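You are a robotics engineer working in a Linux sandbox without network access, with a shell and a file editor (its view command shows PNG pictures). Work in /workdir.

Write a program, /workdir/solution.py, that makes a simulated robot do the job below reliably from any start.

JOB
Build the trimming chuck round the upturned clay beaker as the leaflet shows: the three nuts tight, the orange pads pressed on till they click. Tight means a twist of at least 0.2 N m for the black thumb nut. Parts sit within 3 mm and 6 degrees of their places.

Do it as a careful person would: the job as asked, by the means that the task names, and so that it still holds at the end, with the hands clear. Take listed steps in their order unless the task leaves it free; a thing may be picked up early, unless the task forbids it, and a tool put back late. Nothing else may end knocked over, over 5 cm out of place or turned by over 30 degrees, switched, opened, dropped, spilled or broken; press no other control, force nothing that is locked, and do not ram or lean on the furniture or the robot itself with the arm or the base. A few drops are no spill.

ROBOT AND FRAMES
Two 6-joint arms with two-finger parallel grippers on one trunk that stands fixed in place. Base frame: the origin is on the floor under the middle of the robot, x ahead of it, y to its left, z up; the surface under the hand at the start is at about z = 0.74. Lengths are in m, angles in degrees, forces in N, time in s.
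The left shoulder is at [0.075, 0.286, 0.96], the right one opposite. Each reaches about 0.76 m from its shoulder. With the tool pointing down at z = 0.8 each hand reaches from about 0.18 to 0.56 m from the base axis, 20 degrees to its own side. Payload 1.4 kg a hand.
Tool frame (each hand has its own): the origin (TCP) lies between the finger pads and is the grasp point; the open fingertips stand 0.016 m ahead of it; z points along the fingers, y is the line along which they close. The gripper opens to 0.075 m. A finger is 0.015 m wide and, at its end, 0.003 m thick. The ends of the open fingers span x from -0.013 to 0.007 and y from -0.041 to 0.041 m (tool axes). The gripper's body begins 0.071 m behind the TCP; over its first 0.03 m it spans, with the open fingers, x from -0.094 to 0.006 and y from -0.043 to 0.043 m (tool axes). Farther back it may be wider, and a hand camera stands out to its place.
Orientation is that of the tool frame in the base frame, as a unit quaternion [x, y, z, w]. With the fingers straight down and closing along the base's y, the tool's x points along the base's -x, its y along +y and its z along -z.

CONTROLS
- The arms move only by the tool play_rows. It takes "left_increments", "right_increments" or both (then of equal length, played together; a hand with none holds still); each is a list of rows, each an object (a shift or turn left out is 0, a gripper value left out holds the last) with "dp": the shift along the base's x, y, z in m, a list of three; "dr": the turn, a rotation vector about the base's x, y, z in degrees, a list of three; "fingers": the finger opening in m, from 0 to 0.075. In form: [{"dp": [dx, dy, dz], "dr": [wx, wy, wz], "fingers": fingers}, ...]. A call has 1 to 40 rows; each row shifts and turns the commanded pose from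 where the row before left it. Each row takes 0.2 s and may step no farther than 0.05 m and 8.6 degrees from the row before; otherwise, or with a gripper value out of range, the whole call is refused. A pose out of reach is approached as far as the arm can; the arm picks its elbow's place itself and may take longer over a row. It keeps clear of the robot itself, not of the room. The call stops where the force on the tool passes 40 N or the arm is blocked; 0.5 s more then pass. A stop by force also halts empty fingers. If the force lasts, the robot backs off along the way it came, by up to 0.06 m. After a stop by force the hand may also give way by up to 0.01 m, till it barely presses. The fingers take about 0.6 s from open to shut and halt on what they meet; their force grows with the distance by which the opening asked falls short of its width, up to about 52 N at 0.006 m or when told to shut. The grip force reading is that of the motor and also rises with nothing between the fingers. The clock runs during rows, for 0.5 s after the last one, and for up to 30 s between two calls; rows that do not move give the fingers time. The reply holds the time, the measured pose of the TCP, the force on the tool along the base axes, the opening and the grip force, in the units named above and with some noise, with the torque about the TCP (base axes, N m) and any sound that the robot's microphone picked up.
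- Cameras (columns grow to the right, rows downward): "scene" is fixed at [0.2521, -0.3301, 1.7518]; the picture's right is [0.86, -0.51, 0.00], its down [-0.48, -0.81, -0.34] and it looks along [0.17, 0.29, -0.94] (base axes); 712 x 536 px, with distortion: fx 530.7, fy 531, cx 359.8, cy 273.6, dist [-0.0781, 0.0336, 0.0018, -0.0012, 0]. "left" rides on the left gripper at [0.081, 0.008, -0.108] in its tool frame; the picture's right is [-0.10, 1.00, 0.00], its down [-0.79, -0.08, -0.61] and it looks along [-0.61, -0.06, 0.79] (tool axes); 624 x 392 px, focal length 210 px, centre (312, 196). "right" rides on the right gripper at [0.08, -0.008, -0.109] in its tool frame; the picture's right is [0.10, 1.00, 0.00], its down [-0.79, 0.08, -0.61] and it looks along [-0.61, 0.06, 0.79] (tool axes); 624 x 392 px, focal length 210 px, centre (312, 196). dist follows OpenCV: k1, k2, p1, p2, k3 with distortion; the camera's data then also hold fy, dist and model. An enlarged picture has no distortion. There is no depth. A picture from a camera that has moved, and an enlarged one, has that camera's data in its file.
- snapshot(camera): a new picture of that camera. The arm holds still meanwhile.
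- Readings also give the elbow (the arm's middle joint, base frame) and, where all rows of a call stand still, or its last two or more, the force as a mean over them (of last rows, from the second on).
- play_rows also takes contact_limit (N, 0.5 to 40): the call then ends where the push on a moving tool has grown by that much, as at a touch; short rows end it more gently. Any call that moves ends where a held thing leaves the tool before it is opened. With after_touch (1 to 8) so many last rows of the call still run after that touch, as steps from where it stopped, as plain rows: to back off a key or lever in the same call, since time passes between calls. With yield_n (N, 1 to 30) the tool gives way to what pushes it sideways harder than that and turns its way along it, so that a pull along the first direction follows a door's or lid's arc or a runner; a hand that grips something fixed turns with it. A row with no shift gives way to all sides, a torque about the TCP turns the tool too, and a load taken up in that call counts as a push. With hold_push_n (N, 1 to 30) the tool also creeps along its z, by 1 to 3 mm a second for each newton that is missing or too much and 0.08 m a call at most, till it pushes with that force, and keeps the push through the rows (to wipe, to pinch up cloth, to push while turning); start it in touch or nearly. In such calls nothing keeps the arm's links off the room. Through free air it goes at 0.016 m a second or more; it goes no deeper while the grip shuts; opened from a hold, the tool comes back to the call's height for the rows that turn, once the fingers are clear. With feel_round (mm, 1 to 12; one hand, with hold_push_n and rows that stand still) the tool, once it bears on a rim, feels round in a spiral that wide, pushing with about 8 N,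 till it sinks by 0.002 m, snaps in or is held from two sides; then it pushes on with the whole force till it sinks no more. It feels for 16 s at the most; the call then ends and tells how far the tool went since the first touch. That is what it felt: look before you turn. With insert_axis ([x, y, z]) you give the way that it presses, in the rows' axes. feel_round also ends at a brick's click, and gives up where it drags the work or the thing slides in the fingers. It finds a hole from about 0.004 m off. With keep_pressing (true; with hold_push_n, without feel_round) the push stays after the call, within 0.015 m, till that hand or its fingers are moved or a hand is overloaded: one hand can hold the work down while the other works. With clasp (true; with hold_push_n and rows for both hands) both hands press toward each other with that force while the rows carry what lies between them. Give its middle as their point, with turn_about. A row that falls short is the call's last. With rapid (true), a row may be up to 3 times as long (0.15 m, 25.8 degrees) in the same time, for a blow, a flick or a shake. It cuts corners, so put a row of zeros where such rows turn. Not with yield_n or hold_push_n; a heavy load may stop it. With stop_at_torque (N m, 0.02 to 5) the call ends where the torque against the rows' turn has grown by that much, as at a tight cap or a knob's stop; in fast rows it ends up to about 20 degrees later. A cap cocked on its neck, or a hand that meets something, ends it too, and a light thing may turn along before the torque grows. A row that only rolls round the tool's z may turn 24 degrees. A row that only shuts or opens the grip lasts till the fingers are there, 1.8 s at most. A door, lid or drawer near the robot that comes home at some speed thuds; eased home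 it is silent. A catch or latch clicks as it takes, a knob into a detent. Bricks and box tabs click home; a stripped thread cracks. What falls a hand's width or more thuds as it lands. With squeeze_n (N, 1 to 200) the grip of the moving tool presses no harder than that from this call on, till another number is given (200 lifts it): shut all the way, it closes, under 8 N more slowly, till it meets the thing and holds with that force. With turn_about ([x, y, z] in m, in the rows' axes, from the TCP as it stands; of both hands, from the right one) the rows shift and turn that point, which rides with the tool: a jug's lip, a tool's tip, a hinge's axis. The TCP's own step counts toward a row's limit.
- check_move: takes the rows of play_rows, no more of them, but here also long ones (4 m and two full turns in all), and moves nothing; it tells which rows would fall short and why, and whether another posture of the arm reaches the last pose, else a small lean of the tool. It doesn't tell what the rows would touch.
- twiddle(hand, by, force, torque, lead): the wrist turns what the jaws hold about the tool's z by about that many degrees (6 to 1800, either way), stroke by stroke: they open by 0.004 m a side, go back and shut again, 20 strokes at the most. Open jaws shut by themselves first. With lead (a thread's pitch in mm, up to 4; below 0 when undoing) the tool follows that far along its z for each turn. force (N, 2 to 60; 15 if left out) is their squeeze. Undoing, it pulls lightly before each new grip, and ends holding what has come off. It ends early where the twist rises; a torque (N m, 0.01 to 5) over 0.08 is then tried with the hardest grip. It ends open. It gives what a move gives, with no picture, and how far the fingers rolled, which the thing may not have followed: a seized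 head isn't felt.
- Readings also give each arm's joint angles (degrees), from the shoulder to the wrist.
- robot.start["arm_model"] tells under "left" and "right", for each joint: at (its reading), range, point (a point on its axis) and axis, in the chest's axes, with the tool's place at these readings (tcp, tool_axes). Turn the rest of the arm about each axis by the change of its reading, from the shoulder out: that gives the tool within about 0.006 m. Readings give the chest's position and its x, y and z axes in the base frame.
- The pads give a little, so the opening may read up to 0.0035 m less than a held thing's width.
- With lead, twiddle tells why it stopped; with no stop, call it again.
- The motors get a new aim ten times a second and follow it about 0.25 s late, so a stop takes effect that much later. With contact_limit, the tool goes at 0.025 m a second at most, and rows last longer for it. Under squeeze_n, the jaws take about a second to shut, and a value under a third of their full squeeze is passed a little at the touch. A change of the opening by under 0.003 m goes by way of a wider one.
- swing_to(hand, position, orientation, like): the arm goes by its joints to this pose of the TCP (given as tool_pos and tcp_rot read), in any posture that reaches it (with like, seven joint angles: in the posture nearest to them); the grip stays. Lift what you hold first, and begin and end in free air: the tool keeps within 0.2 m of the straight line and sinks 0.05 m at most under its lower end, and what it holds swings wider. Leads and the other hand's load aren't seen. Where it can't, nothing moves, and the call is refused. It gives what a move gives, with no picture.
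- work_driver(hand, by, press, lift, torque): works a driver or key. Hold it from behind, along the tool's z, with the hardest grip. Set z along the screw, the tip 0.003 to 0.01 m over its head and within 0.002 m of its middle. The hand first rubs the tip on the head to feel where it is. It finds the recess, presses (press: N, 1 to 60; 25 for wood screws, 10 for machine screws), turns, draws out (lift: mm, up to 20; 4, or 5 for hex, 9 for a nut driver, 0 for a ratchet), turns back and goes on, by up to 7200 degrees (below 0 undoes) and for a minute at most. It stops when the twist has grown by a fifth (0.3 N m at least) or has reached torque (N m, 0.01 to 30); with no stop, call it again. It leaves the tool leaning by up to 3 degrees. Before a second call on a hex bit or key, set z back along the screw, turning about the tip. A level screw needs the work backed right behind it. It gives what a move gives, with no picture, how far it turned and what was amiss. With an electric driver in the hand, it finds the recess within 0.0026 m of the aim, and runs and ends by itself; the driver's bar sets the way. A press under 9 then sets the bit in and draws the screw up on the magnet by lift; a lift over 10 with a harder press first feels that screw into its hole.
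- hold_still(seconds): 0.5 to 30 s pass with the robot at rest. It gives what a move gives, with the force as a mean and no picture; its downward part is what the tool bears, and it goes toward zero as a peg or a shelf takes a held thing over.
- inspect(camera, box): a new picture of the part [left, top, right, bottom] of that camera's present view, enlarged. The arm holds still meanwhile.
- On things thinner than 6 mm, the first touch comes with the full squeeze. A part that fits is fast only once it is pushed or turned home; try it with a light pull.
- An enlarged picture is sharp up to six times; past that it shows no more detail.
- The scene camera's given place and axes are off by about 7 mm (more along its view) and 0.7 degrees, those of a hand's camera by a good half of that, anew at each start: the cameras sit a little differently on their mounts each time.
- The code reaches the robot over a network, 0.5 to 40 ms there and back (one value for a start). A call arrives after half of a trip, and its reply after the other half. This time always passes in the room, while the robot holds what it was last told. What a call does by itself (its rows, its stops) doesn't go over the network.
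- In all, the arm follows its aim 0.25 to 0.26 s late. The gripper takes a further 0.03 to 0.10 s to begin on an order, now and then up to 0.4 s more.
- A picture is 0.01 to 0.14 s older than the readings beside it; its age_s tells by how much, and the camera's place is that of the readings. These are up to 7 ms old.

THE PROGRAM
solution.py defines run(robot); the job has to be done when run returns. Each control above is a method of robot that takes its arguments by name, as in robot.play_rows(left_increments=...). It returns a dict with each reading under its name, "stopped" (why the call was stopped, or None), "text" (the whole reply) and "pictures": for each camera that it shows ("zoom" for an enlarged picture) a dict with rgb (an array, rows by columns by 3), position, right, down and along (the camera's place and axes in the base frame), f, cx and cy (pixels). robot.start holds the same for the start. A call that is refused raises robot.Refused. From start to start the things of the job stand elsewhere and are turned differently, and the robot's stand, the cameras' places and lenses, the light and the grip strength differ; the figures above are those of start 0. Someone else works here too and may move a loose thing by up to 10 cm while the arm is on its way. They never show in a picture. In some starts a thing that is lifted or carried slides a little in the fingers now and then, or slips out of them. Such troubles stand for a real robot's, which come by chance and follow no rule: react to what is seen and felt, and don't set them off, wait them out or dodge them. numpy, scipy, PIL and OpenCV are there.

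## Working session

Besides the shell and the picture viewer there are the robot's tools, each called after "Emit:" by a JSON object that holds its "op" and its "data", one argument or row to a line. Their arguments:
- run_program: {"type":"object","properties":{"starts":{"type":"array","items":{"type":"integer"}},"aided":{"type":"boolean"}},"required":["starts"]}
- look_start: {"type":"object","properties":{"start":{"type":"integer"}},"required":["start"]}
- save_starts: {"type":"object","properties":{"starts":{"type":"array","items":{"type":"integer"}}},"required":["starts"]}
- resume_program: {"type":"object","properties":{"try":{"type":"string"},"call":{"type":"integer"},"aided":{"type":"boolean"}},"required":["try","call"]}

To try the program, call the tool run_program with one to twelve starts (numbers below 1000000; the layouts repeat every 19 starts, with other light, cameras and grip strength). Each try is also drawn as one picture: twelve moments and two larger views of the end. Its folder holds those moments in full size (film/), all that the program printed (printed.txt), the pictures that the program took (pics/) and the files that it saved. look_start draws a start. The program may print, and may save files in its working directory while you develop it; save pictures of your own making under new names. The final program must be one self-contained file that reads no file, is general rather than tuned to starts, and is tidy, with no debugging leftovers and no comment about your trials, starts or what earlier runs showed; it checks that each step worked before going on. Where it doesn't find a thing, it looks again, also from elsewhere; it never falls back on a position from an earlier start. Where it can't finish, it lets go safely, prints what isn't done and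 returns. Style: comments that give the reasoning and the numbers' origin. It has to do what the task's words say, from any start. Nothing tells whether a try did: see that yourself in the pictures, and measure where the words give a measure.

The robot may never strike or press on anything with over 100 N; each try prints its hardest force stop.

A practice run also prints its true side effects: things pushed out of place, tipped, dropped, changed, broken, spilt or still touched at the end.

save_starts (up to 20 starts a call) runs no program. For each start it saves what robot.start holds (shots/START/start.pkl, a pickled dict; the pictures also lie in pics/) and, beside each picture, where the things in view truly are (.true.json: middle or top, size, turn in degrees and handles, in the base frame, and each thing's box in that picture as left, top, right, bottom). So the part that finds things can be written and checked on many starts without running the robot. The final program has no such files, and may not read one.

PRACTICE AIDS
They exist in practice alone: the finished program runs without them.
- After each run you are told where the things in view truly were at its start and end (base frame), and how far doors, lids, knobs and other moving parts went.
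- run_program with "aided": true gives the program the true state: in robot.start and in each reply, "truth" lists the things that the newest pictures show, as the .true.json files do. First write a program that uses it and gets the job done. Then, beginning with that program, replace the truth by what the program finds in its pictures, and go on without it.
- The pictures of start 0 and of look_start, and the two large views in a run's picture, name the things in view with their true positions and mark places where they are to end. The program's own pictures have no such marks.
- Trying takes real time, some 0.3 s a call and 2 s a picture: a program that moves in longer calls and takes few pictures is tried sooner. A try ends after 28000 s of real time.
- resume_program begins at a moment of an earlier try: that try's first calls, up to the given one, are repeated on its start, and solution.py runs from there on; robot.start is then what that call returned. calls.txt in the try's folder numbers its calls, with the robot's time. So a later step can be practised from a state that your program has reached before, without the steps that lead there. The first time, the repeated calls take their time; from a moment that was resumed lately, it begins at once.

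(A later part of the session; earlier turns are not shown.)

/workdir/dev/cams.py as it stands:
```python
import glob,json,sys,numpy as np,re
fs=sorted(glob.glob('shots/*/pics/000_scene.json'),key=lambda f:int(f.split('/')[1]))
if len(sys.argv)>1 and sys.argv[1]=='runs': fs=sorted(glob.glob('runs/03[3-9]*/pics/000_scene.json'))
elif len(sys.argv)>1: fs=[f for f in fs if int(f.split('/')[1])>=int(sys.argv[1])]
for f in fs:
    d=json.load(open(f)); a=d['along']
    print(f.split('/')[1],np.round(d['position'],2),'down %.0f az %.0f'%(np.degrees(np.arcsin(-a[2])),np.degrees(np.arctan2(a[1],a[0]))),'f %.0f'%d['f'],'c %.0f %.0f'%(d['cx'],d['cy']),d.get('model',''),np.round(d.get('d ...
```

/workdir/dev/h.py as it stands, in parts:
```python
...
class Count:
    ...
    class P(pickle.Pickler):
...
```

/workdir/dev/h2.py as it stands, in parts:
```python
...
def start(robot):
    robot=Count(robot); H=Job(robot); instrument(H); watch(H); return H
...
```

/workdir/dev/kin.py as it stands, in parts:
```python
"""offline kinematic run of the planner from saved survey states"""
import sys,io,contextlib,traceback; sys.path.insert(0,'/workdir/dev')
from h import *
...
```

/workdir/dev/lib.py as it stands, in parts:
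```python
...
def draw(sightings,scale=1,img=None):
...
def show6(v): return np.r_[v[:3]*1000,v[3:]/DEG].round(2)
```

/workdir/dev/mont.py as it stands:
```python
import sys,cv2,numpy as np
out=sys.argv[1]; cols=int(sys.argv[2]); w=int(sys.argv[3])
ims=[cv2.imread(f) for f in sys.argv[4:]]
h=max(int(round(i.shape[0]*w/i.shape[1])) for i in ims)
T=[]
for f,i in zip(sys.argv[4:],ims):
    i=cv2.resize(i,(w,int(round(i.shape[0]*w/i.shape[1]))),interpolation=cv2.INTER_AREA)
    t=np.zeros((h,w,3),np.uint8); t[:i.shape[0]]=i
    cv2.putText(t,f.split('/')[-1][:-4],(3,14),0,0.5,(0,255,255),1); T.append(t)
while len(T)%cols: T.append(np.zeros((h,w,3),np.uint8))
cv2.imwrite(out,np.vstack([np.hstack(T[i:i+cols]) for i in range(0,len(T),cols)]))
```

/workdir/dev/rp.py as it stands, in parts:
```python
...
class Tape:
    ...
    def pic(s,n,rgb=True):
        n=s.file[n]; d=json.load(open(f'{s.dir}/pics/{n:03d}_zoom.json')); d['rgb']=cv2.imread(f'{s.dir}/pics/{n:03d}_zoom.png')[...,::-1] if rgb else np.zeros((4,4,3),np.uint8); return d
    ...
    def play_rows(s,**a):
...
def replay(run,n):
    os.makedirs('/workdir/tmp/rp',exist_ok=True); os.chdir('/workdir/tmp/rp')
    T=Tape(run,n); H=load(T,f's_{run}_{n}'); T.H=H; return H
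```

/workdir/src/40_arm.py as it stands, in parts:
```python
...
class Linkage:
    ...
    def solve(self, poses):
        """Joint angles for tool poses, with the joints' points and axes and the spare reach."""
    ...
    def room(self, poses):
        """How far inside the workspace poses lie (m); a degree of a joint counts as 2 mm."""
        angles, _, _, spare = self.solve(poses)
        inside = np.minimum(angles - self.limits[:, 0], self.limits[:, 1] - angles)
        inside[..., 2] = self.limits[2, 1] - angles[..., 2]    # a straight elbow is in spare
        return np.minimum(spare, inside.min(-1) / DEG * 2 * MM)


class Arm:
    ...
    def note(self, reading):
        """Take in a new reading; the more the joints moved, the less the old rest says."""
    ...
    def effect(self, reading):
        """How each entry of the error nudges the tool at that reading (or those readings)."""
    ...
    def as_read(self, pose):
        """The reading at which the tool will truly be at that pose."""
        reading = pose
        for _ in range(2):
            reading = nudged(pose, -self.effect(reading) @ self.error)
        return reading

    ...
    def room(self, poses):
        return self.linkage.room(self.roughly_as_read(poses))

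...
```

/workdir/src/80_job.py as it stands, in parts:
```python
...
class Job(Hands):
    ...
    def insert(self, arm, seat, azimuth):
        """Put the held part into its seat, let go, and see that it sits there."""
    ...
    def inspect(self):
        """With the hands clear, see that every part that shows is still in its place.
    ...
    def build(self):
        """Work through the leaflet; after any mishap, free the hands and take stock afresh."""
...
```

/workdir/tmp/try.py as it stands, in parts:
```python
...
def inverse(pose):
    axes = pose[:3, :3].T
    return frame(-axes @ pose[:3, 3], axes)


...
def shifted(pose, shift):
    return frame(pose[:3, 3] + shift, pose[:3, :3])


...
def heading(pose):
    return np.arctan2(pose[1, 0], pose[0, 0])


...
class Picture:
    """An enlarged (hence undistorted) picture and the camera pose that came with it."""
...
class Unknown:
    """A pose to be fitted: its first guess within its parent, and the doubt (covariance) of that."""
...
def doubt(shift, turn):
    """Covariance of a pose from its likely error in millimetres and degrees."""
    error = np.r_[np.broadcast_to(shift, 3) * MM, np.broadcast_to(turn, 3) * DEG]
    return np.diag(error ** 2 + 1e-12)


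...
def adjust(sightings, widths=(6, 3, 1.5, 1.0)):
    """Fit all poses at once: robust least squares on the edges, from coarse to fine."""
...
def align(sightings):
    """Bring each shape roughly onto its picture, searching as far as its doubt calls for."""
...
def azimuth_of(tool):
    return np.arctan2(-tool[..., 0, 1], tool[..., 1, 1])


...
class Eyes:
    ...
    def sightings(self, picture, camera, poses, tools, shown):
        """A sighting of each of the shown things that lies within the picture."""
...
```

Emit:
{"op": "save_starts", "data": {
  "starts": [140,141,142,143,144,145,146,147,148,149,150,151,152,153,154,155,156,157,158,159]
}}

```text
shots/140: start.pkl, pics/000_scene.true.json, pics/000_right.true.json, pics/000_left.true.json
shots/141: start.pkl, pics/000_scene.true.json, pics/000_right.true.json, pics/000_left.true.json
shots/142: start.pkl, pics/000_scene.true.json, pics/000_right.true.json, pics/000_left.true.json
shots/143: start.pkl, pics/000_scene.true.json, pics/000_right.true.json, pics/000_left.true.json
shots/144: start.pkl, pics/000_scene.true.json, pics/000_right.true.json, pics/000_left.true.json
shots/145: start.pkl, pics/000_scene.true.json, pics/000_right.true.json, pics/000_left.true.json
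shots/146: start.pkl, pics/000_scene.true.json, pics/000_right.true.json, pics/000_left.true.json
shots/147: start.pkl, pics/000_scene.true.json, pics/000_right.true.json, pics/000_left.true.json
shots/148: start.pkl, pics/000_scene.true.json, pics/000_right.true.json, pics/000_left.true.json
shots/149: start.pkl, pics/000_scene.true.json, pics/000_right.true.json, pics/000_left.true.json
shots/150: start.pkl, pics/000_scene.true.json, pics/000_right.true.json, pics/000_left.true.json
shots/151: start.pkl, pics/000_scene.true.json, pics/000_right.true.json, pics/000_left.true.json
shots/152: start.pkl, pics/000_scene.true.json, pics/000_right.true.json, pics/000_left.true.json
shots/153: start.pkl, pics/000_scene.true.json, pics/000_right.true.json, pics/000_left.true.json
shots/154: start.pkl, pics/000_scene.true.json, pics/000_right.true.json, pics/000_left.true.json
shots/155: start.pkl, pics/000_scene.true.json, pics/000_right.true.json, pics/000_left.true.json
shots/156: start.pkl, pics/000_scene.true.json, pics/000_right.true.json, pics/000_left.true.json
shots/157: start.pkl, pics/000_scene.true.json, pics/000_right.true.json, pics/000_left.true.json
shots/158: start.pkl, pics/000_scene.true.json, pics/000_right.true.json, pics/000_left.true.json
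shots/159: start.pkl, pics/000_scene.true.json, pics/000_right.true.json, pics/000_left.true.json
```

Emit:
{"op": "save_starts", "data": {
  "starts": [160,161,162,163,164,165,166,167,168,169,170,171,172,173,174,175,176,177,178,50]
}}

```text
shots/160: start.pkl, pics/000_scene.true.json, pics/000_right.true.json, pics/000_left.true.json
shots/161: start.pkl, pics/000_scene.true.json, pics/000_right.true.json, pics/000_left.true.json
shots/162: start.pkl, pics/000_scene.true.json, pics/000_right.true.json, pics/000_left.true.json
shots/163: start.pkl, pics/000_scene.true.json, pics/000_right.true.json, pics/000_left.true.json
shots/164: start.pkl, pics/000_scene.true.json, pics/000_right.true.json, pics/000_left.true.json
shots/165: start.pkl, pics/000_scene.true.json, pics/000_right.true.json, pics/000_left.true.json
shots/166: start.pkl, pics/000_scene.true.json, pics/000_right.true.json, pics/000_left.true.json
shots/167: start.pkl, pics/000_scene.true.json, pics/000_right.true.json, pics/000_left.true.json
shots/168: start.pkl, pics/000_scene.true.json, pics/000_right.true.json, pics/000_left.true.json
shots/169: start.pkl, pics/000_scene.true.json, pics/000_right.true.json, pics/000_left.true.json
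shots/170: start.pkl, pics/000_scene.true.json, pics/000_right.true.json, pics/000_left.true.json
shots/171: start.pkl, pics/000_scene.true.json, pics/000_right.true.json, pics/000_left.true.json
shots/172: start.pkl, pics/000_scene.true.json, pics/000_right.true.json, pics/000_left.true.json
shots/173: start.pkl, pics/000_scene.true.json, pics/000_right.true.json, pics/000_left.true.json
shots/174: start.pkl, pics/000_scene.true.json, pics/000_right.true.json, pics/000_left.true.json
shots/175: start.pkl, pics/000_scene.true.json, pics/000_right.true.json, pics/000_left.true.json
shots/176: start.pkl, pics/000_scene.true.json, pics/000_right.true.json, pics/000_left.true.json
shots/177: start.pkl, pics/000_scene.true.json, pics/000_right.true.json, pics/000_left.true.json
shots/178: start.pkl, pics/000_scene.true.json, pics/000_right.true.json, pics/000_left.true.json
shots/50: start.pkl, pics/000_scene.true.json, pics/000_right.true.json, pics/000_left.true.json
```

```bash
cd /workdir; python dev/cams.py 50 | cut -d' ' -f1-14 | awk '{print}' | sed 's/ c 360.*//' | paste - - 
```

```text
50 [0.04 0.69 1.1 ] down 16 az -57 f 644	100 [ 0.13 -0.19  1.82] down 71 az 26 f 525
101 [ 0.27 -0.1   1.92] down 83 az -45 f 570 c	102 [0.12 0.   2.23] down 75 az -13 f 672
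103 [ 0.29 -0.22  1.81] down 76 az 37 f 640	104 [ 0.2  -0.3   1.84] down 72 az 23 f 649
105 [0.09 0.2  1.92] down 74 az -14 f 516	106 [ 0.05 -0.52  2.18] down 68 az 44 f 672
107 [0.3  0.2  1.78] down 70 az -53 f 527	108 [ 0.31 -0.12  1.87] down 81 az 20 f 479
109 [ 0.21 -0.25  1.82] down 72 az 42 f 500	110 [ 0.1  -0.27  2.14] down 75 az 33 f 672 c
111 [ 0.16 -0.34  2.13] down 75 az 33 f 672	112 [ 0.31 -0.31  1.85] down 78 az 51 f 532
113 [ 0.32 -0.28  1.85] down 76 az 40 f 612	114 [ 0.26 -0.31  1.76] down 74 az 59 f 454
115 [ 0.3  -0.33  1.87] down 80 az 70 f 421 c	116 [ 0.05 -0.25  2.13] down 71 az 29 f 672
117 [0.19 0.13 1.79] down 71 az -38 f 459	118 [ 0.17 -0.34  1.83] down 70 az 35 f 493
119 [ 0.13 -0.12  1.83] down 74 az 17 f 520	120 [ 0.15 -0.41  1.85] down 70 az 44 f 552
121 [ 0.17 -0.4   1.84] down 73 az 41 f 490 c	122 [ 0.28 -0.3   1.72] down 74 az 51 f 577 c
123 [-0.03 -0.17  2.15] down 67 az 15 f 672	124 [-0.07  0.36  2.24] down 72 az -24 f 672
125 [ 0.06 -0.22  2.25] down 75 az 19 f 672	126 [ 0.26 -0.4   1.79] down 75 az 66 f 501 c
127 [ 0.26 -0.07  1.87] down 80 az 17 f 513	128 [-0.04 -0.28  2.12] down 65 az 30 f 672
129 [ 0.23 -0.22  1.82] down 79 az 43 f 521	130 [ 0.09 -0.31  2.18] down 74 az 31 f 672
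131 [ 0.31 -0.33  1.84] down 75 az 54 f 595	132 [0.28 0.19 1.82] down 68 az -62 f 473
133 [ 0.15 -0.16  2.16] down 81 az 40 f 626	134 [ 0.11 -0.42  2.16] down 74 az 49 f 638
135 [0.19 0.56 1.48] down 46 az -63 f 538	136 [0.16 0.01 1.81] down 74 az -35 f 446
137 [ 0.26 -0.29  1.86] down 76 az 38 f 496	138 [0.2  0.05 1.85] down 78 az -11 f 510
139 [0.27 0.22 1.86] down 68 az -70 f 637	140 [-0.01  0.04  2.18] down 69 az -16 f 672
141 [ 0.29 -0.3   1.78] down 76 az 51 f 621 c	142 [ 0.17 -0.29  1.83] down 73 az 41 f 537
143 [0.14 0.35 1.81] down 74 az -13 f 483	144 [ 0.22 -0.18  1.92] down 79 az 16 f 492
145 [0.32 0.24 1.77] down 70 az -56 f 525	146 [ 0.11 -0.21  2.18] down 74 az 27 f 672
147 [ 0.18 -0.18  1.8 ] down 74 az 11 f 466 c	148 [ 0.2  -0.25  1.83] down 76 az 42 f 531 c
149 [ 0.29 -0.46  1.76] down 73 az 76 f 483	150 [ 0.21 -0.59  2.05] down 66 az 61 f 672
151 [ 0.31 -0.12  1.86] down 82 az 20 f 491	152 [ 0.28 -0.28  1.8 ] down 76 az 57 f 439 c
153 [ 0.35 -0.16  1.85] down 78 az 1 f 545	154 [0.3  0.19 1.81] down 73 az -49 f 464
155 [ 0.29 -0.23  1.83] down 84 az 33 f 406	156 [ 0.19 -0.13  1.87] down 75 az 9 f 481
157 [ 0.24 -0.26  1.82] down 75 az 30 f 535	158 [ 0.24 -0.06  1.92] down 82 az -30 f 515
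159 [ 0.1  -0.54  2.15] down 70 az 48 f 672 c	160 [ 0.16 -0.1   2.16] down 77 az 22 f 672 c
161 [ 0.26 -0.17  1.88] down 80 az 34 f 517	162 [0.13 0.42 1.8 ] down 73 az -23 f 466
163 [ 0.23 -0.23  1.92] down 78 az 25 f 490	164 [0.3  0.   1.83] down 81 az -65 f 436 c
165 [ 0.14 -0.28  2.18] down 74 az 35 f 672	166 [ 0.28 -0.72  1.53] down 45 az 69 f 583
167 [ 0.28 -0.05  1.83] down 84 az -9 f 490	168 [ 0.13 -0.76  1.57] down 51 az 68 f 496
169 [0.27 0.25 1.83] down 70 az -72 f 616	170 [0.26 0.12 1.83] down 71 az -46 f 538
171 [ 0.3  -0.31  1.79] down 74 az 64 f 526 c	172 [0.24 0.06 1.87] down 76 az -59 f 455
173 [ 0.07 -0.3   2.12] down 72 az 36 f 672 c	174 [ 0.17 -0.29  2.16] down 81 az 33 f 615
175 [0.22 0.46 1.69] down 51 az -68 f 526	176 [ 0.26 -0.33  1.81] down 72 az 54 f 543
177 [0.23 0.07 1.9 ] down 75 az -39 f 570	178 [-0.03 -0.36  2.16] down 71 az 32 f 672
```

```bash
cd /workdir; python dev/mont.py tmp/m.jpg 2 712 shots/135/pics/000_scene.png shots/166/pics/000_scene.png shots/168/pics/000_scene.png shots/175/pics/000_scene.png; python dev/mont.py tmp/m2.jpg 2 700 runs/037_start41/L0256.jpg runs/037_start41/L0258.jpg runs/037_start41/L0260.jpg runs/037_start41/L0348.jpg; python dev/mont.py tmp/m3.jpg 2 700 runs/037_start50/pics/004_zoom.png runs/037_start50/pics/005_zoom.png runs/037_start50/pics/009_zoom.png runs/037_start50/pics/010_zoom.png
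```

```text
(no output)
```

View /workdir/tmp/m.jpg

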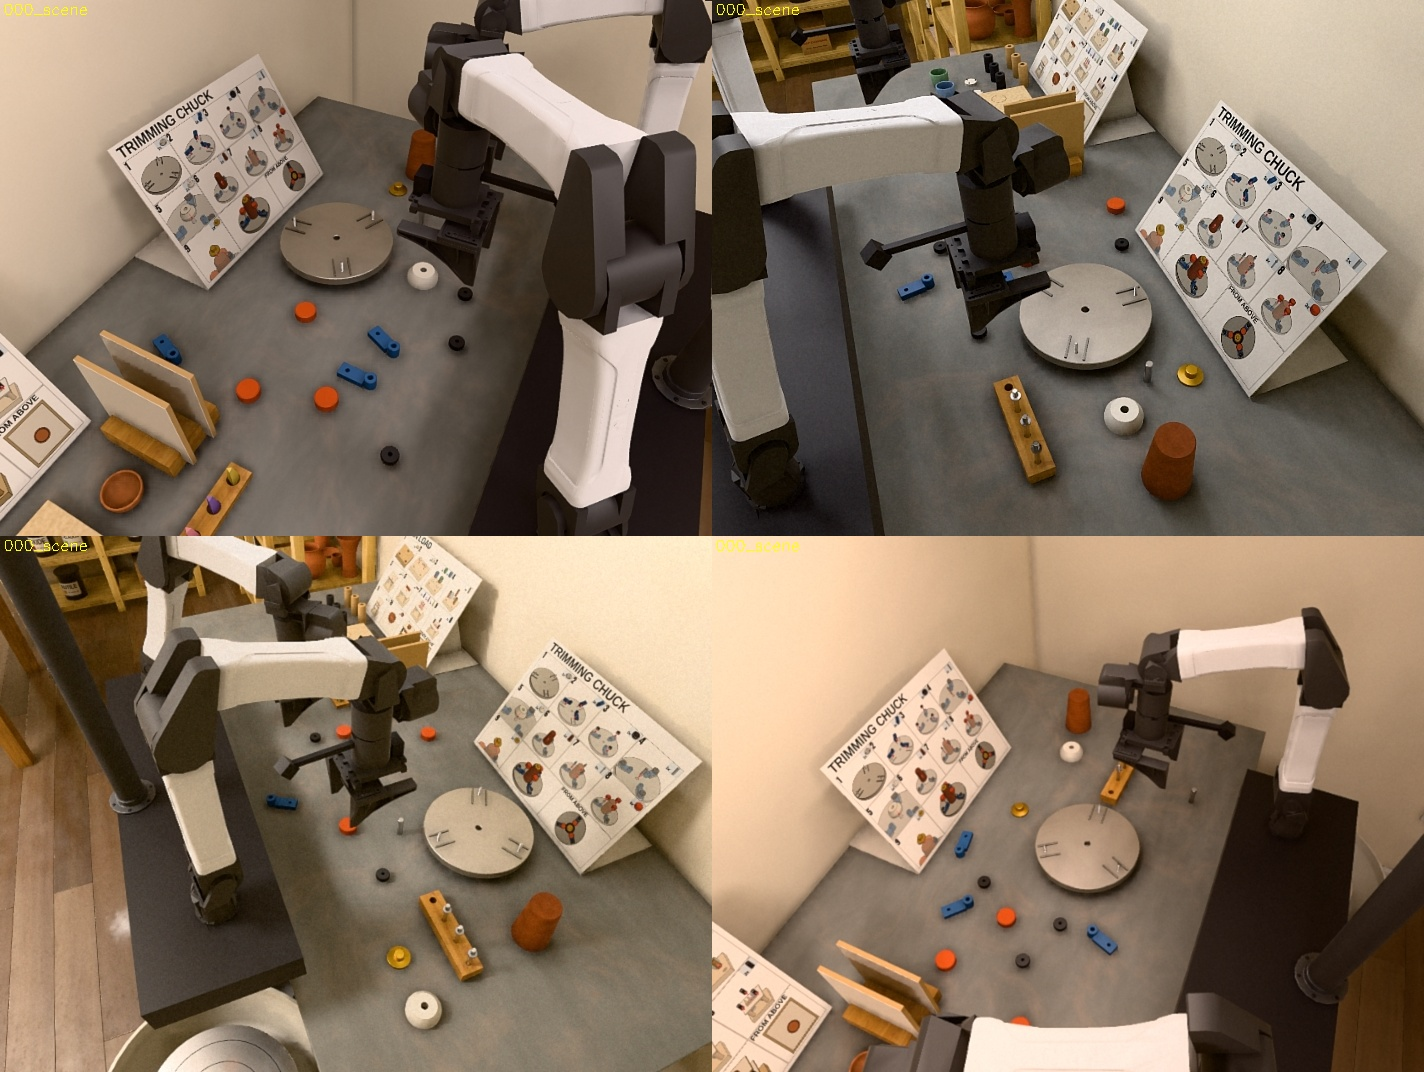

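View /workdir/tmp/m2.jpg

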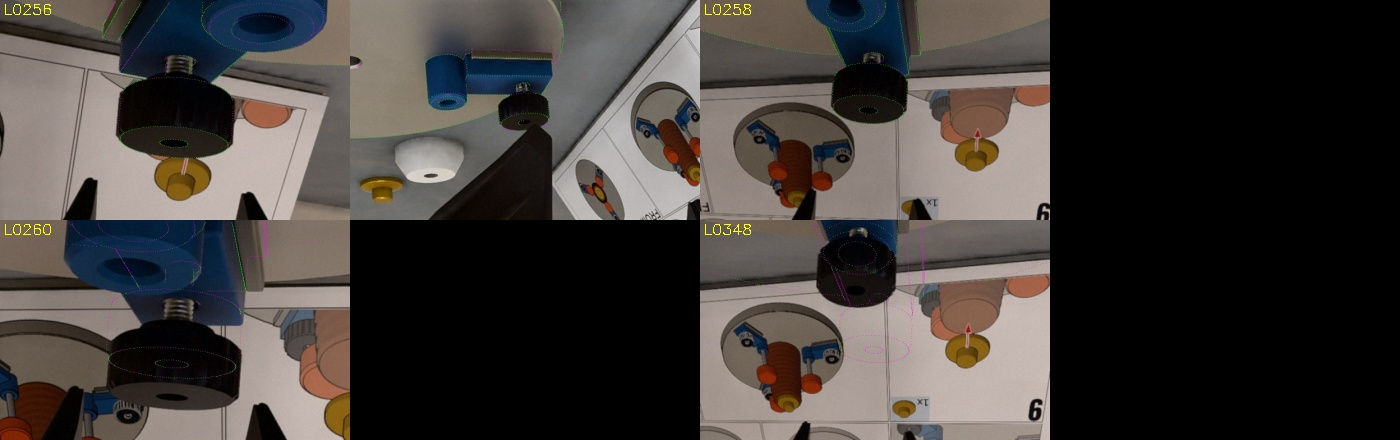

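```bash
cd /workdir; grep -v "^  find" runs/037_start41/log.txt | sed -n '1,/===== nut/p' | grep -v "d\[0. 0. 0. 0. 0. 0.\]$" | cut -c1-190; sed -n '250,262p' runs/037_start41/calls.txt | cut -c1-150
```

```text
[5] look {'plate': 0.89}
[75] look {'plate': 0.89} ld[ 3.42  5.27 -1.23 -0.12  2.78 -0.06]
[79] look {'plate': 0.88} rd[-0.18  1.73 12.59  2.2  -3.27 -1.66]
MISSING {} cal [array([-1.73,  0.06, -0.64]), array([-1.13, -3.23, -2.34])]
===== slider 1 call 86 t 38.6
SAVED s_037_start41_86 at call 86
plan slider 3.41 right 39 130 -10  (0, 0) [0.31 0.05 0.74] [ 0.62 -0.11  0.78]
[100] look {'slider': 0.87} rd[ -3.38   0.17 -11.2   -0.28  -0.57   0.04] sliderd[-1.61  0.41  0.02  0.    0.02  1.45]
[102] look {'slider': 0.84} rd[-0.04  0.19  0.12  0.04 -0.29  0.04] sliderd[ 0.2   0.23 -0.01  0.01  0.05 -0.01]
[104] look {'slider': 0.83} rd[ 0.03  0.08  0.16  0.04 -0.08  0.01] sliderd[ 0.   -0.09 -0.02 -0.01  0.02 -0.09]
[108] look {'slider': 0.85} rd[0. 0. 0. 0. 0. 0.] sliderd[-0.13  1.21 24.87  0.76 -0.06  0.28]
[112] look {'plate': 0.88} ld[ 1.24 -3.85 -3.25 -0.26  0.27 -0.46] rd[-0.09 -1.82  1.11  0.42  0.13 -1.19]
[114] look {'slider': 0.86} ld[0.44 0.28 0.11 0.05 0.08 0.04] rd[-1.5   0.12  0.38 -0.05 -0.26 -0.04] sliderd[ 311.34 -165.58   54.38   -1.01    1.09 -145.2 ]
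[117] look {'slider': 0.82} ld[-0.09  0.16  0.08  0.01  0.01  0.02] rd[ 0.03 -0.47  0.42 -0.    0.04 -0.3 ] sliderd[  2.77   1.07 -16.49  -0.02  -0.62   0.66]
   at [ 0.8 26.8] 0.1 lag [-0.2  0.1 -0.5]
   lowered -1.3 [0.6 0.4 2. ]
[130] look {'slider': 0.82} ld[-0.21 -0.02  0.02 -0.01  0.02  0.01] rd[ 0.34 -0.44  0.55  0.17 -0.4   0.15] sliderd[  0.83   0.22 -27.26  -0.2   -0.68   1.12]
   at [ 0.7 -0.5] 0.8 lag [0.6 0.3 2.1]
[135] look {'slider': 0.82} ld[-0.25 -0.05  0.07  0.03  0.    0.04] rd[-1.36 -0.56 -0.77 -0.05  0.27 -0.26] sliderd[-1.12  0.57  0.06  0.2   1.21 -0.35]
   final slider 1 [ 0.4 -0.1] 0.3
===== slider 2 call 135 t 92.0
SAVED s_037_start41_135 at call 135
plan slider 3.79 right 36 135 -25  (0, 0) [ 0.26 -0.01  0.74] [ 0.55 -0.07  0.78]
[141] look {'slider': 0.94} rd[ 0.38 -0.15 -0.12 -0.01 -0.07 -0.02] sliderd[-1.77  1.25  0.   -0.    0.    1.77]
[143] look {'slider': 0.85} rd[ 0.09 -0.01  0.05  0.03  0.02 -0.  ] sliderd[-0.32  0.09 -0.   -0.   -0.    0.08]
[145] look {'slider': 0.85} rd[-0.01 -0.02  0.12 -0.05  0.08 -0.  ] sliderd[-0.04 -0.04 -0.01  0.01 -0.01 -0.11]
[149] look {'slider': 0.87} rd[0. 0. 0. 0. 0. 0.] sliderd[ 0.4  -0.2  21.87 -0.15 -0.13  0.67]
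[154] look {'plate': 0.84} ld[ 4.62 -0.28  1.99  0.04  0.06 -0.46] rd[ 0.68  0.81  0.29  0.1   0.28 -0.37]
[156] look {'slider': 0.77} ld[ 0.55  0.61 -0.05 -0.02  0.05 -0.06] rd[-0.23 -0.1   0.28  0.01  0.03 -0.03] sliderd[ 284.07  -53.43   53.79    0.09   -0.97 -161.48]
[159] look {'slider': 0.76} ld[ 0.05  0.24  0.22  0.    0.02 -0.02] rd[-0.28  0.6   0.58 -0.04  0.17 -0.11] sliderd[ -0.31  -0.77 -14.09   0.49   0.05   0.7 ]
   at [ 0.7 25.5] 0.1 lag [-0.5 -0.5 -1.6]
   lowered 23.9 [0.2 0.1 4.2]
   lowered -0.3 [ 1.2 -1.   3.1]
[172] look {'slider': 0.85} ld[-0.12  0.06 -0.02  0.01  0.01  0.02] rd[-0.53  0.46  0.97 -0.01  0.07  0.05] sliderd[  1.86  -0.62 -25.23   0.07   0.03   0.37]
   at [1.1 0.3] 0.1 lag [ 1.  -0.9  2.9]
[177] look {'slider': 0.87} ld[-0.07  0.04  0.08  0.01  0.01  0.04] rd[-0.1  -0.43 -1.14  0.01  0.26 -0.08] sliderd[-0.42  0.13 -0.53  0.06 -0.22  0.02]
   final slider 2 [1.3 0.4] 0.2
===== slider 3 call 177 t 151.5
SAVED s_037_start41_177 at call 177
plan slider 2.9 left 48 -10 -40  (0, 0) [0.67 0.13 0.74] [ 0.55 -0.15  0.78]
[182] look {'slider': 0.95} ld[-0.03  0.23  1.07 -0.01 -0.08  0.02] sliderd[ 0.65 -1.94 -0.01  0.   -0.    0.32]
[184] look {'slider': 0.88} ld[ 0.1   0.67 -0.14  0.17  0.31  0.01] sliderd[-0.52 -1.79  0.02 -0.02 -0.03 -0.29]
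[186] look {'slider': 0.89} ld[ 0.08  0.03  0.01  0.08  0.14 -0.  ] sliderd[-0.21  0.    0.   -0.02 -0.03  0.06]
[189] look {'slider': 0.89} ld[0. 0. 0. 0. 0. 0.] sliderd[ 0.37  0.42 22.55  0.11  0.35  0.15]
[194] look {'plate': 0.84} ld[-1.18 -0.35 -1.52  0.05 -0.2  -0.12] rd[-0.54  2.45  2.38  0.33  0.03  0.32]
[196] look {'slider': 0.73} ld[ 0.07  0.65  0.37 -0.06  0.17 -0.22] rd[ 0.12  0.36 -0.86  0.08 -0.08 -0.05] sliderd[-122.54 -278.66   52.65    0.07    0.46  -28.38]
[199] look {'slider': 0.73} ld[ 0.14  0.84 -0.54  0.04  0.07 -0.17] rd[-0.1   0.57 -0.13  0.02 -0.01 -0.14] sliderd[  0.59   1.77 -14.33  -0.52  -0.77   0.11]
   at [ 0.7 24.9] 0.2 lag [-0.7  0.  -1.3]
   lowered 0.2 [ 0.8 -0.7  3.7]
[211] look {'slider': 0.78} ld[ 0.58  0.78  0.65 -0.19 -0.09 -0.12] rd[-0.13  0.18 -0.03 -0.    0.01 -0.04] sliderd[  1.73  -1.   -23.79  -0.03  -0.42   0.21]
   at [1.6 1.1] 0.6 lag [ 0.2 -0.7  3.9]
[216] look {'slider': 0.82} ld[ 0.35 -0.26 -0.6   0.17  0.3   0.45] rd[-0.05 -0.06  0.03 -0.01  0.01 -0.02] sliderd[-0.52  0.19 -0.68 -0.11  0.32 -0.39]
   final slider 3 [1.7 0.6] 0.5
===== nut 1 call 216 t 194.8
250 234.2 s inspect
251 234.2 s inspect
252 235.4 s play_rows
253 236.3 s play_rows
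254 238.0 s play_rows
255 238.0 s inspect
256 238.1 s inspect
257 240.6 s play_rows
258 240.6 s inspect
259 242.4 s play_rows
260 242.4 s inspect
261 243.5 s play_rows
262 245.5 s play_rows
```

```bash
cd /workdir; cat > tmp/q.py <<'EOF'
import sys; sys.path.insert(0,'/workdir/dev')
from rp import *
import lib,io,contextlib
E=sys.stderr
run='037_start41'
H=replay(run,338); T=H.robot._r
a=H.arms[1]
print('err',np.round(a.error[:3]/MM,1),np.round(a.error[3:15]/DEG,2),'sd',np.round(np.sqrt(np.diag(a.covariance))[3:15]/DEG,2))
print('plate',H.plate.place,heading(H.plate.pose)/DEG,'scene',show6(gap(H.eyes.scene,Picture(H.eyes.lenses['scene']).given)))
nut=H.seats[3].thing if H.seats[3].thing else [s.thing for s in H.seats if s.kind=='nut' and s.thing][0]
print('nut',nut.place)
for n in (235,237,240,243,250,255,258,260,330,348,436):
    d=T.pic(n); P=Picture(d); P.arm=a
    reading=P.given@inverse(a.given_mount)
    best=[]
    for j in itertools.product((-24,-12,0,12,24),(0,),(-24,-12,0,12,24)):
        guess=shifted(reading,np.array(j)*MM)
        tool=Unknown(guess,doubt(15,4)); cam=Unknown(a.mount,None,tool)
        things=[t for t in H.things if t.fitted and (t is not nut or n>=255)]
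        poses={t:Unknown(t.pose) for t in things}
        a.note(reading)
        S=list(H.eyes.sightings(P,cam,poses,{a:tool,H.arms[0]:Unknown(H.arms[0].pose)},things).values())
        try: align(S); adjust(S)
        except Exception as e: continue
        best.append((sum(s.matched for s in S)/max(1,sum(s.count for s in S)),sum(s.count for s in S),tool,S))
    best.sort(key=by_score,reverse=True)
    q,c,tool,S=best[0]
    cv2.imwrite(f'/workdir/tmp/d{n}.jpg',draw(S)[...,::-1] if 0 else draw(S))
    print(n,'q',np.round(a.linkage.solve(reading)[0]/DEG),'room %.0f'%(a.linkage.solve(reading)[3]/MM),round(q,2),c,'true-read',show6(gap(tool.local,reading)),'sd',np.round(np.sqrt(np.diag(tool.spread))[:3]/MM,1),'model',show6(a.effect(reading)@a.error))
EOF
python tmp/q.py; grep -n "def draw" -A14 dev/lib.py
```

```text
err [-21.9   3.8   4.2] [-0.12 -0.31 -0.59 -0.53  0.85 -0.75 -4.36 -0.36  2.35 -0.2   0.05  8.3 ] sd [0.24 0.26 0.56 0.56 0.48 0.58 0.5  0.27 0.31 0.58 1.53 3.61]
plate [ 0.57 -0.11  0.78] 1.528069684747778 scene [-3.54 -3.91  0.96  0.19 -0.16  0.08]
nut [ 0.67 -0.11  0.79]
235 q [18. 62. 54. 20. 91. -0.] room 32 0.91 498 true-read [-3.99 -3.41  9.79  1.81 -3.09 -3.72] sd [0.2 0.1 0.1] model [-4.07 -2.94 12.32  2.29 -3.36 -3.06]
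237 q [18. 62. 54. 20. 91. -0.] room 32 0.99 95 true-read [ 2.25 -2.03  6.79  3.35 -3.75  0.04] sd [1.7 0.7 0.6] model [-4.07 -2.94 12.31  2.29 -3.36 -3.06]
240 q [18. 63. 56. 17. 90. -1.] room 35 0.57 862 true-read [-6.21 -3.18 10.59  2.31 -2.75 -2.18] sd [0.1 0.1 0.1] model [-4.14 -3.07 12.38  2.29 -3.31 -3.05]
243 q [18. 64. 55. 17. 90. -1.] room 33 0.6 843 true-read [-6.06 -3.92 10.53  2.3  -2.89 -2.34] sd [0.1 0.1 0.1] model [-4.24 -3.15 12.45  2.3  -3.29 -3.04]
250 q [18. 65. 55. 16. 91. -1.] room 33 0.56 803 true-read [-8.49 -4.17 13.51  0.04 -1.29 -1.76] sd [0.2 0.1 0.1] model [-4.13 -3.09 12.33  2.3  -3.31 -3.05]
255 q [18. 64. 52. 20. 91. -1.] room 29 0.7 148 true-read [ 21.7  -11.59  30.29   0.27   0.9    0.32] sd [0.6 1.5 0.2] model [-4.12 -3.   12.31  2.3  -3.32 -3.06]
258 q [ 23.  71.  33.  39. 116.  25.] room 7 0.42 871 true-read [-72.32   3.54   8.47  -1.14 -21.67   4.81] sd [0.5 0.2 0.1] model [-3.49 -1.48 10.95  2.66 -4.28 -3.01]
260 q [ 23.  72.  36.  35. 116.  25.] room 10 0.4 273 true-read [22.72  3.22 22.34  0.55 -2.91 -0.06] sd [0.5 1.3 0.1] model [-3.38 -1.6  10.9   2.65 -4.29 -3.02]
330 q [ 20. -16. 117.  53.  88.  -4.] room 195 0.85 999 true-read [-1.48  8.03 10.16  1.98 -3.37 -3.06] sd [0.3 0.5 0.5] model [-2.32  6.48 10.32  1.81 -3.66 -3.38]
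348 q [ 23.  70.  35.  37. 116.  24.] room 9 0.44 635 true-read [-78.32  15.22   8.09  -3.12 -34.41   5.15] sd [0.4 0.1 0. ] model [-3.57 -1.63 11.09  2.64 -4.28 -3.01]
436 q [ 23.  72.  32.  40. 116.  25.] room 7 0.45 840 true-read [-22.89   7.41 -17.27   4.26 -19.36   5.62] sd [0.2 0.1 0. ] model [-3.35 -1.44 10.71  2.63 -4.32 -3.03]
6:def draw(sightings,scale=1,img=None):
7-    p=sightings[0].picture
8-    im=cv2.resize(p.rgb[...,::-1],None,fx=scale,fy=scale,interpolation=cv2.INTER_CUBIC) if img is None else img
9-    for s in sightings:
10-        s.search(4)
11-        if not s.count: continue
12-        miss,tr=s.misses(1.0)
13-        for q,m,t in zip(s.pixels,miss,tr):
14-            c=(0,255,0) if abs(m)<1.5 and t>0.02 else (255,0,255)
15-            x,y=((q+0.5)*scale-0.5).round().astype(int)
16-            im[y:y+1+(scale>1),x:x+1+(scale>1)]=c
17-    return im
18-def tile(ims,cols,path):
19-    h=max(i.shape[0] for i in ims); w=max(i.shape[1] for i in ims)
20-    T=[np.pad(i,((0,h-i.shape[0]),(0,w-i.shape[1]),(0,0))) for i in ims]
```

```bash
cd /workdir; python - <<'EOF'
import cv2,numpy as np
ims=[cv2.imread(f'runs/037_start41/L0{n}.jpg') for n in (258,260,348,436)]
print([i.shape for i in ims])
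ims=[i[:,:i.shape[1]//2] for i in ims]
cv2.imwrite('tmp/m.jpg',np.vstack([np.hstack(ims[:2]),np.hstack(ims[2:])]))
EOF
```

```text
[(392, 1248, 3), (392, 1248, 3), (392, 1248, 3), (392, 1248, 3)]
```

View /workdir/tmp/m.jpg

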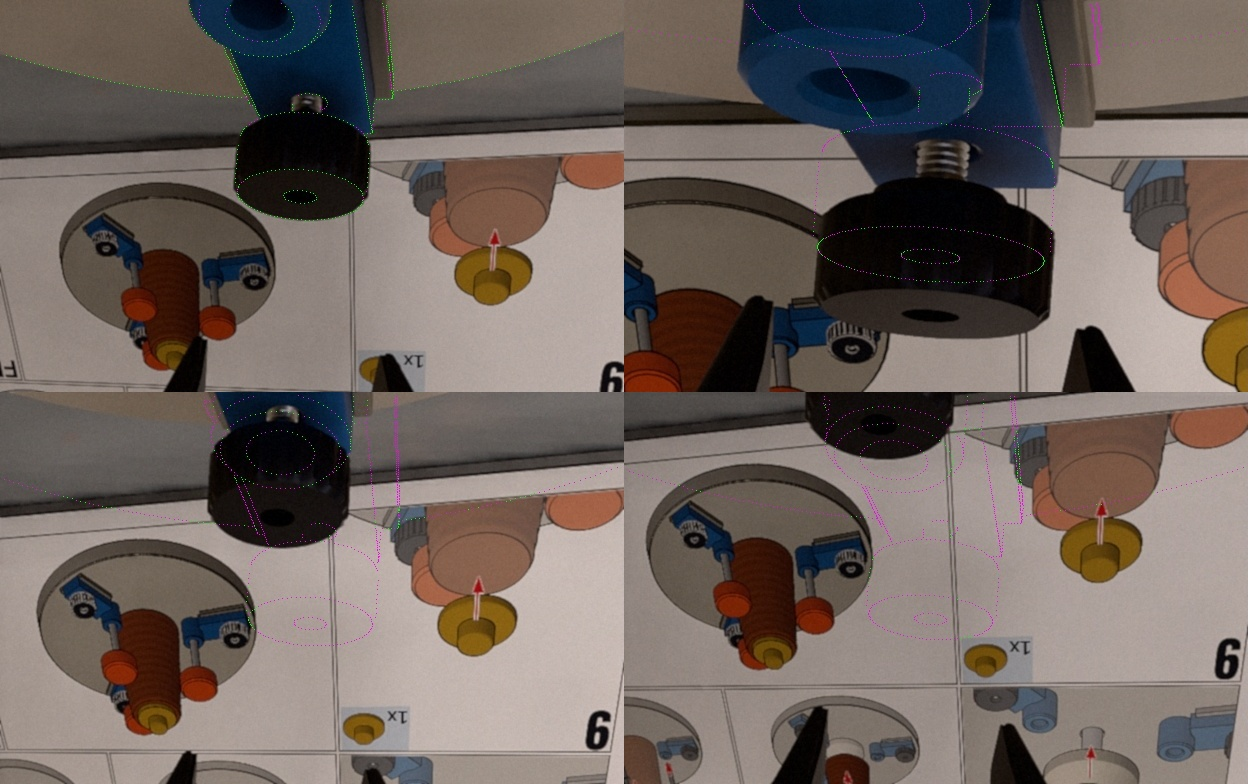

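```bash
cd /workdir; cat > tmp/q.py <<'EOF'
import sys; sys.path.insert(0,'/workdir/dev')
from rp import *
T=Tape('037_start41',0)
for n in (255,258,260,348,436,523):
    d=T.pic(n,False); print(n,{k:v for k,v in d.items() if k in('age_s','position','time_s','f')}, list(d.keys()) if n==255 else '')
L=open('/workdir/runs/037_start41/calls.txt').read().split('\n')
for l in L:
    if l and l[0].isdigit() and any(-3<int(l.split()[0])-n<=1 for n in (258,348,436)): print(l)
print(L[0])
import io,contextlib
E=sys.stderr
H=replay('037_start41',338)
def d(a,p): return f"{p[:3,3]} az {azimuth_of(p)/DEG:.0f} pitch {np.arctan2(-p[2,0],-p[2,2])/DEG:.0f} room {a.room(p)/MM:.0f} q {np.round(a.linkage.solve(a.as_read(p))[0]/DEG)}"
fo=Arm.follow
def f(a,way,fingers=None):
    print(H.robot.n,a.side,'from',d(a,a.pose),file=E)
    for p in way: print('   ',d(a,p),np.round((a.as_read(p)[:3,3])*1000),file=E)
    raise Desync
Arm.follow=f
with contextlib.redirect_stdout(io.StringIO()):
    try: H.build()
    except Desync as e: print(e,file=E)
EOF
python tmp/q.py
```

```text
255 {'position': [0.5427, -0.1532, 0.8461], 'f': 1070.0, 'age_s': 0.017} ['position', 'right', 'down', 'along', 'f', 'cx', 'cy', 'age_s', 'rgb']
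258 {'position': [0.529, -0.0824, 0.8628], 'f': 716.6, 'age_s': 0.022} 
260 {'position': [0.5301, -0.0833, 0.8389], 'f': 1261.0, 'age_s': 0.021} 
348 {'position': [0.5305, -0.087, 0.8627], 'f': 698.2, 'age_s': 0.044} 
436 {'position': [0.5278, -0.0843, 0.8579], 'f': 716.4, 'age_s': 0.037} 
523 {'position': [0.5272, -0.0859, 0.8587], 'f': 716.4, 'age_s': 0.046} 
256 238.1 s inspect
257 240.6 s play_rows
258 240.6 s inspect
259 242.4 s play_rows
346 288.1 s inspect
347 292.4 s play_rows
348 292.4 s inspect
349 293.5 s play_rows
434 332.7 s inspect
435 336.9 s play_rows
436 336.9 s inspect
437 337.9 s play_rows
1 5.1 s play_rows346 right from [ 0.3  -0.39  1.  ] az -20 pitch 30 room 70 q [-18. -17. 118.  53.  90.  -1.]
    [ 0.33 -0.38  0.99] az -20 pitch 31 room 80 q [-15. -13. 117.  48.  91.   1.] [ 335. -377.  981.]
    [ 0.36 -0.38  0.98] az -19 pitch 33 room 89 q [-12.  -8. 116.  44.  93.   3.] [ 362. -371.  970.]
    [ 0.38 -0.37  0.97] az -19 pitch 34 room 98 q [-10.  -3. 114.  39.  94.   5.] [ 389. -364.  960.]
    [ 0.41 -0.36  0.96] az -19 pitch 35 room 106 q [ -7.   2. 112.  36.  96.   6.] [ 416. -354.  950.]
    [ 0.44 -0.35  0.95] az -18 pitch 36 room 112 q [ -4.   7. 110.  32.  97.   8.] [ 442. -342.  939.]
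    [ 0.47 -0.33  0.94] az -18 pitch 37 room 118 q [ -1.  12. 107.  29.  99.  10.] [ 469. -328.  929.]
    [ 0.49 -0.31  0.93] az -18 pitch 39 room 122 q [  1.  17. 103.  27. 100.  12.] [ 494. -311.  919.]
    [ 0.52 -0.3   0.92] az -17 pitch 40 room 126 q [  4.  22.  99.  25. 102.  14.] [ 519. -293.  908.]
    [ 0.54 -0.27  0.91] az -17 pitch 41 room 120 q [  7.  28.  94.  24. 104.  15.] [ 543. -272.  898.]
    [ 0.56 -0.25  0.9 ] az -17 pitch 42 room 104 q [ 10.  33.  88.  24. 106.  17.] [ 566. -249.  888.]
    [ 0.59 -0.23  0.89] az -16 pitch 43 room 87 q [ 12.  39.  81.  24. 108.  18.] [ 588. -224.  878.]
    [ 0.61 -0.2   0.88] az -16 pitch 44 room 69 q [ 15.  45.  74.  25. 110.  20.] [ 609. -197.  868.]
    [ 0.62 -0.17  0.87] az -16 pitch 46 room 50 q [ 18.  52.  64.  27. 112.  22.] [ 628. -168.  857.]
    [ 0.64 -0.14  0.86] az -15 pitch 47 room 29 q [ 20.  59.  53.  31. 114.  23.] [ 646. -137.  847.]
    [ 0.66 -0.11  0.85] az -15 pitch 48 room 8 q [ 23.  70.  34.  38. 116.  25.] [ 662. -105.  837.]
    [ 0.66 -0.11  0.85] az -15 pitch 48 room 8 q [ 23.  70.  34.  38. 116.  25.] [ 662. -105.  837.]
```

```bash
cd /workdir; cat > solution.py <<'EOF'
import numpy as np, cv2
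def run(robot):
    print(robot.start['text'])
    ims=[]
    for i in range(4):
        d=robot.inspect(camera='right',box=[156,60,468,256])['pictures']['zoom']; ims.append(d['rgb'][...,::-1])
        print(i,d['position'],d['age_s'])
        r=robot.play_rows(right_increments=[{}]); print(r['right_tool_pos'],r['right_ft_force'],r['right_joint angles'])
    cv2.imwrite('m.jpg',np.vstack([np.hstack(ims[:2]),np.hstack(ims[2:])]))
    robot.snapshot(camera='left'); robot.snapshot(camera='scene')
EOF
```

```text
(no output)
```

Emit:
{"op": "resume_program", "data": {
  "try": "037_start41",
  "call": 435
}}

```text
start 41: the program ran to its end; ended at 340 s after 10 calls; force stops 0; side effects: none; picture: runs/042_start41/film.png
truly, at the start (base frame, m): chuck plate middle [0.571, -0.107, 0.77], turned -87.0 degrees; centre pin middle [0.4, -0.164, 0.763], turned 34.0 degrees; centring cone middle [0.653, -0.34, 0.752], turned 137.0 degrees; leather-hard beaker middle [0.278, -0.363, 0.792], turned -147.0 degrees; trimming spinner middle [0.621, -0.439, 0.749], turned -170.0 degrees; chuck slider middle [0.267, -0.04, 0.751], turned -79.0 degrees; chuck rod middle [0.491, -0.311, 0.781], turned -68.0 degrees; chuck slider middle [0.664, 0.107, 0.751], turned -89.0 degrees; chuck rod middle [0.508, -0.352, 0.781], turned -68.0 degrees; chuck slider middle [0.289, 0.064, 0.751], turned 145.0 degrees; chuck rod middle [0.524, -0.392, 0.781], turned -68.0 degrees; black thumb nut middle [0.384, -0.249, 0.747], turned 132.0 degrees; chuck pad middle [0.526, 0.181, 0.749], turned 13.0 degrees; black thumb nut middle [0.322, -0.021, 0.747], turned -109.0 degrees; chuck pad middle [0.385, -0.089, 0.749], turned -79.0 degrees; black thumb nut middle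 [0.607, 0.08, 0.747], turned 75.0 degrees
truly, at the end (base frame, m): chuck plate middle [0.571, -0.107, 0.77], turned -88.0 degrees; centre pin middle [0.4, -0.164, 0.763], turned 34.0 degrees; centring cone middle [0.653, -0.34, 0.752], turned 137.0 degrees; leather-hard beaker middle [0.278, -0.363, 0.792], turned -147.0 degrees; trimming spinner middle [0.621, -0.439, 0.749], turned -170.0 degrees; chuck slider middle [0.532, -0.045, 0.787], turned 123.0 degrees; chuck rod middle [0.491, -0.311, 0.781], turned -68.0 degrees; chuck slider middle [0.538, -0.172, 0.787], turned -117.0 degrees; chuck rod middle [0.508, -0.352, 0.781], turned -68.0 degrees; chuck slider middle [0.644, -0.103, 0.787], turned 2.0 degrees; chuck rod middle [0.524, -0.392, 0.781], turned -68.0 degrees; chuck pad middle [0.526, 0.181, 0.749], turned 13.0 degrees; black thumb nut middle [0.663, -0.103, 0.801], turned -148.0 degrees; chuck pad middle [0.385, -0.089, 0.749], turned -79.0 degrees; black thumb nut middle [0.607, 0.08, 0.747], turned 75.0 degrees; chuck pad middle [0.667, 0.229, 0.749], turned 135.0 degrees
time_s: 336.9
left_tool_pos: [0.3116, 0.3073, 1.0001]
left_tcp_rot: [-0.011, 0.961, 0.02, 0.276]
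left_ft_force: [-0.5, 0.0, -1.0]
left_mean force: [-0.22, 0.24, -0.31]
left_ft_torque: [-0.02, -0.03, 0.02]
left_gripper_width: 0.0748
left_grasp_force: 0.0
left_joint angles: [-0.1, -24.5, 0.0, 122.2, 50.2, 92.6, 0.6]
left_elbow: [-0.0288, 0.2999, 1.2002]
right_tool_pos: [0.6594, -0.1057, 0.8324]
right_tcp_rot: [0.081, 0.925, -0.073, 0.364]
right_ft_force: [9.8, 5.4, -0.7]
right_mean force: [4.91, 2.15, -0.11]
right_ft_torque: [-0.01, 0.07, 0.01]
right_gripper_width: 0.035
right_grasp_force: 0.0
right_joint angles: [23.1, 71.6, 0.0, 32.4, 39.8, 115.9, 24.5]
right_elbow: [0.309, -0.1939, 1.043]
right joints allow a turn about the tool's z of: [90.0, -20.0]
chest position: [0.0001, -0.0001, 0.96]
chest axes: [[1.0, 0.0, 0.0001], [0.0, 1.0, 0.0], [-0.0001, 0.0, 1.0]]
0 [ 0.5275 -0.0845  0.858 ] 0.027
[0.6615, -0.1048, 0.834] [8.7, 4.2, -0.5] [23.1, 71.5, 0.0, 32.4, 39.1, 115.9, 24.5]
1 [ 0.5294 -0.0837  0.8579] 0.023
[0.6605, -0.1051, 0.8322] [9.7, 5.0, 0.5] [23.1, 71.5, 0.0, 32.7, 39.1, 115.9, 24.5]
2 [ 0.5283 -0.0842  0.8566] 0.032
[0.6605, -0.1051, 0.8322] [7.6, 4.1, 0.0] [23.1, 71.5, 0.0, 32.7, 39.1, 115.9, 24.5]
3 [ 0.5283 -0.0842  0.8566] 0.04
[0.6605, -0.1051, 0.8322] [8.0, 3.3, -0.6] [23.1, 71.5, 0.0, 32.7, 39.1, 115.9, 24.5]
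```

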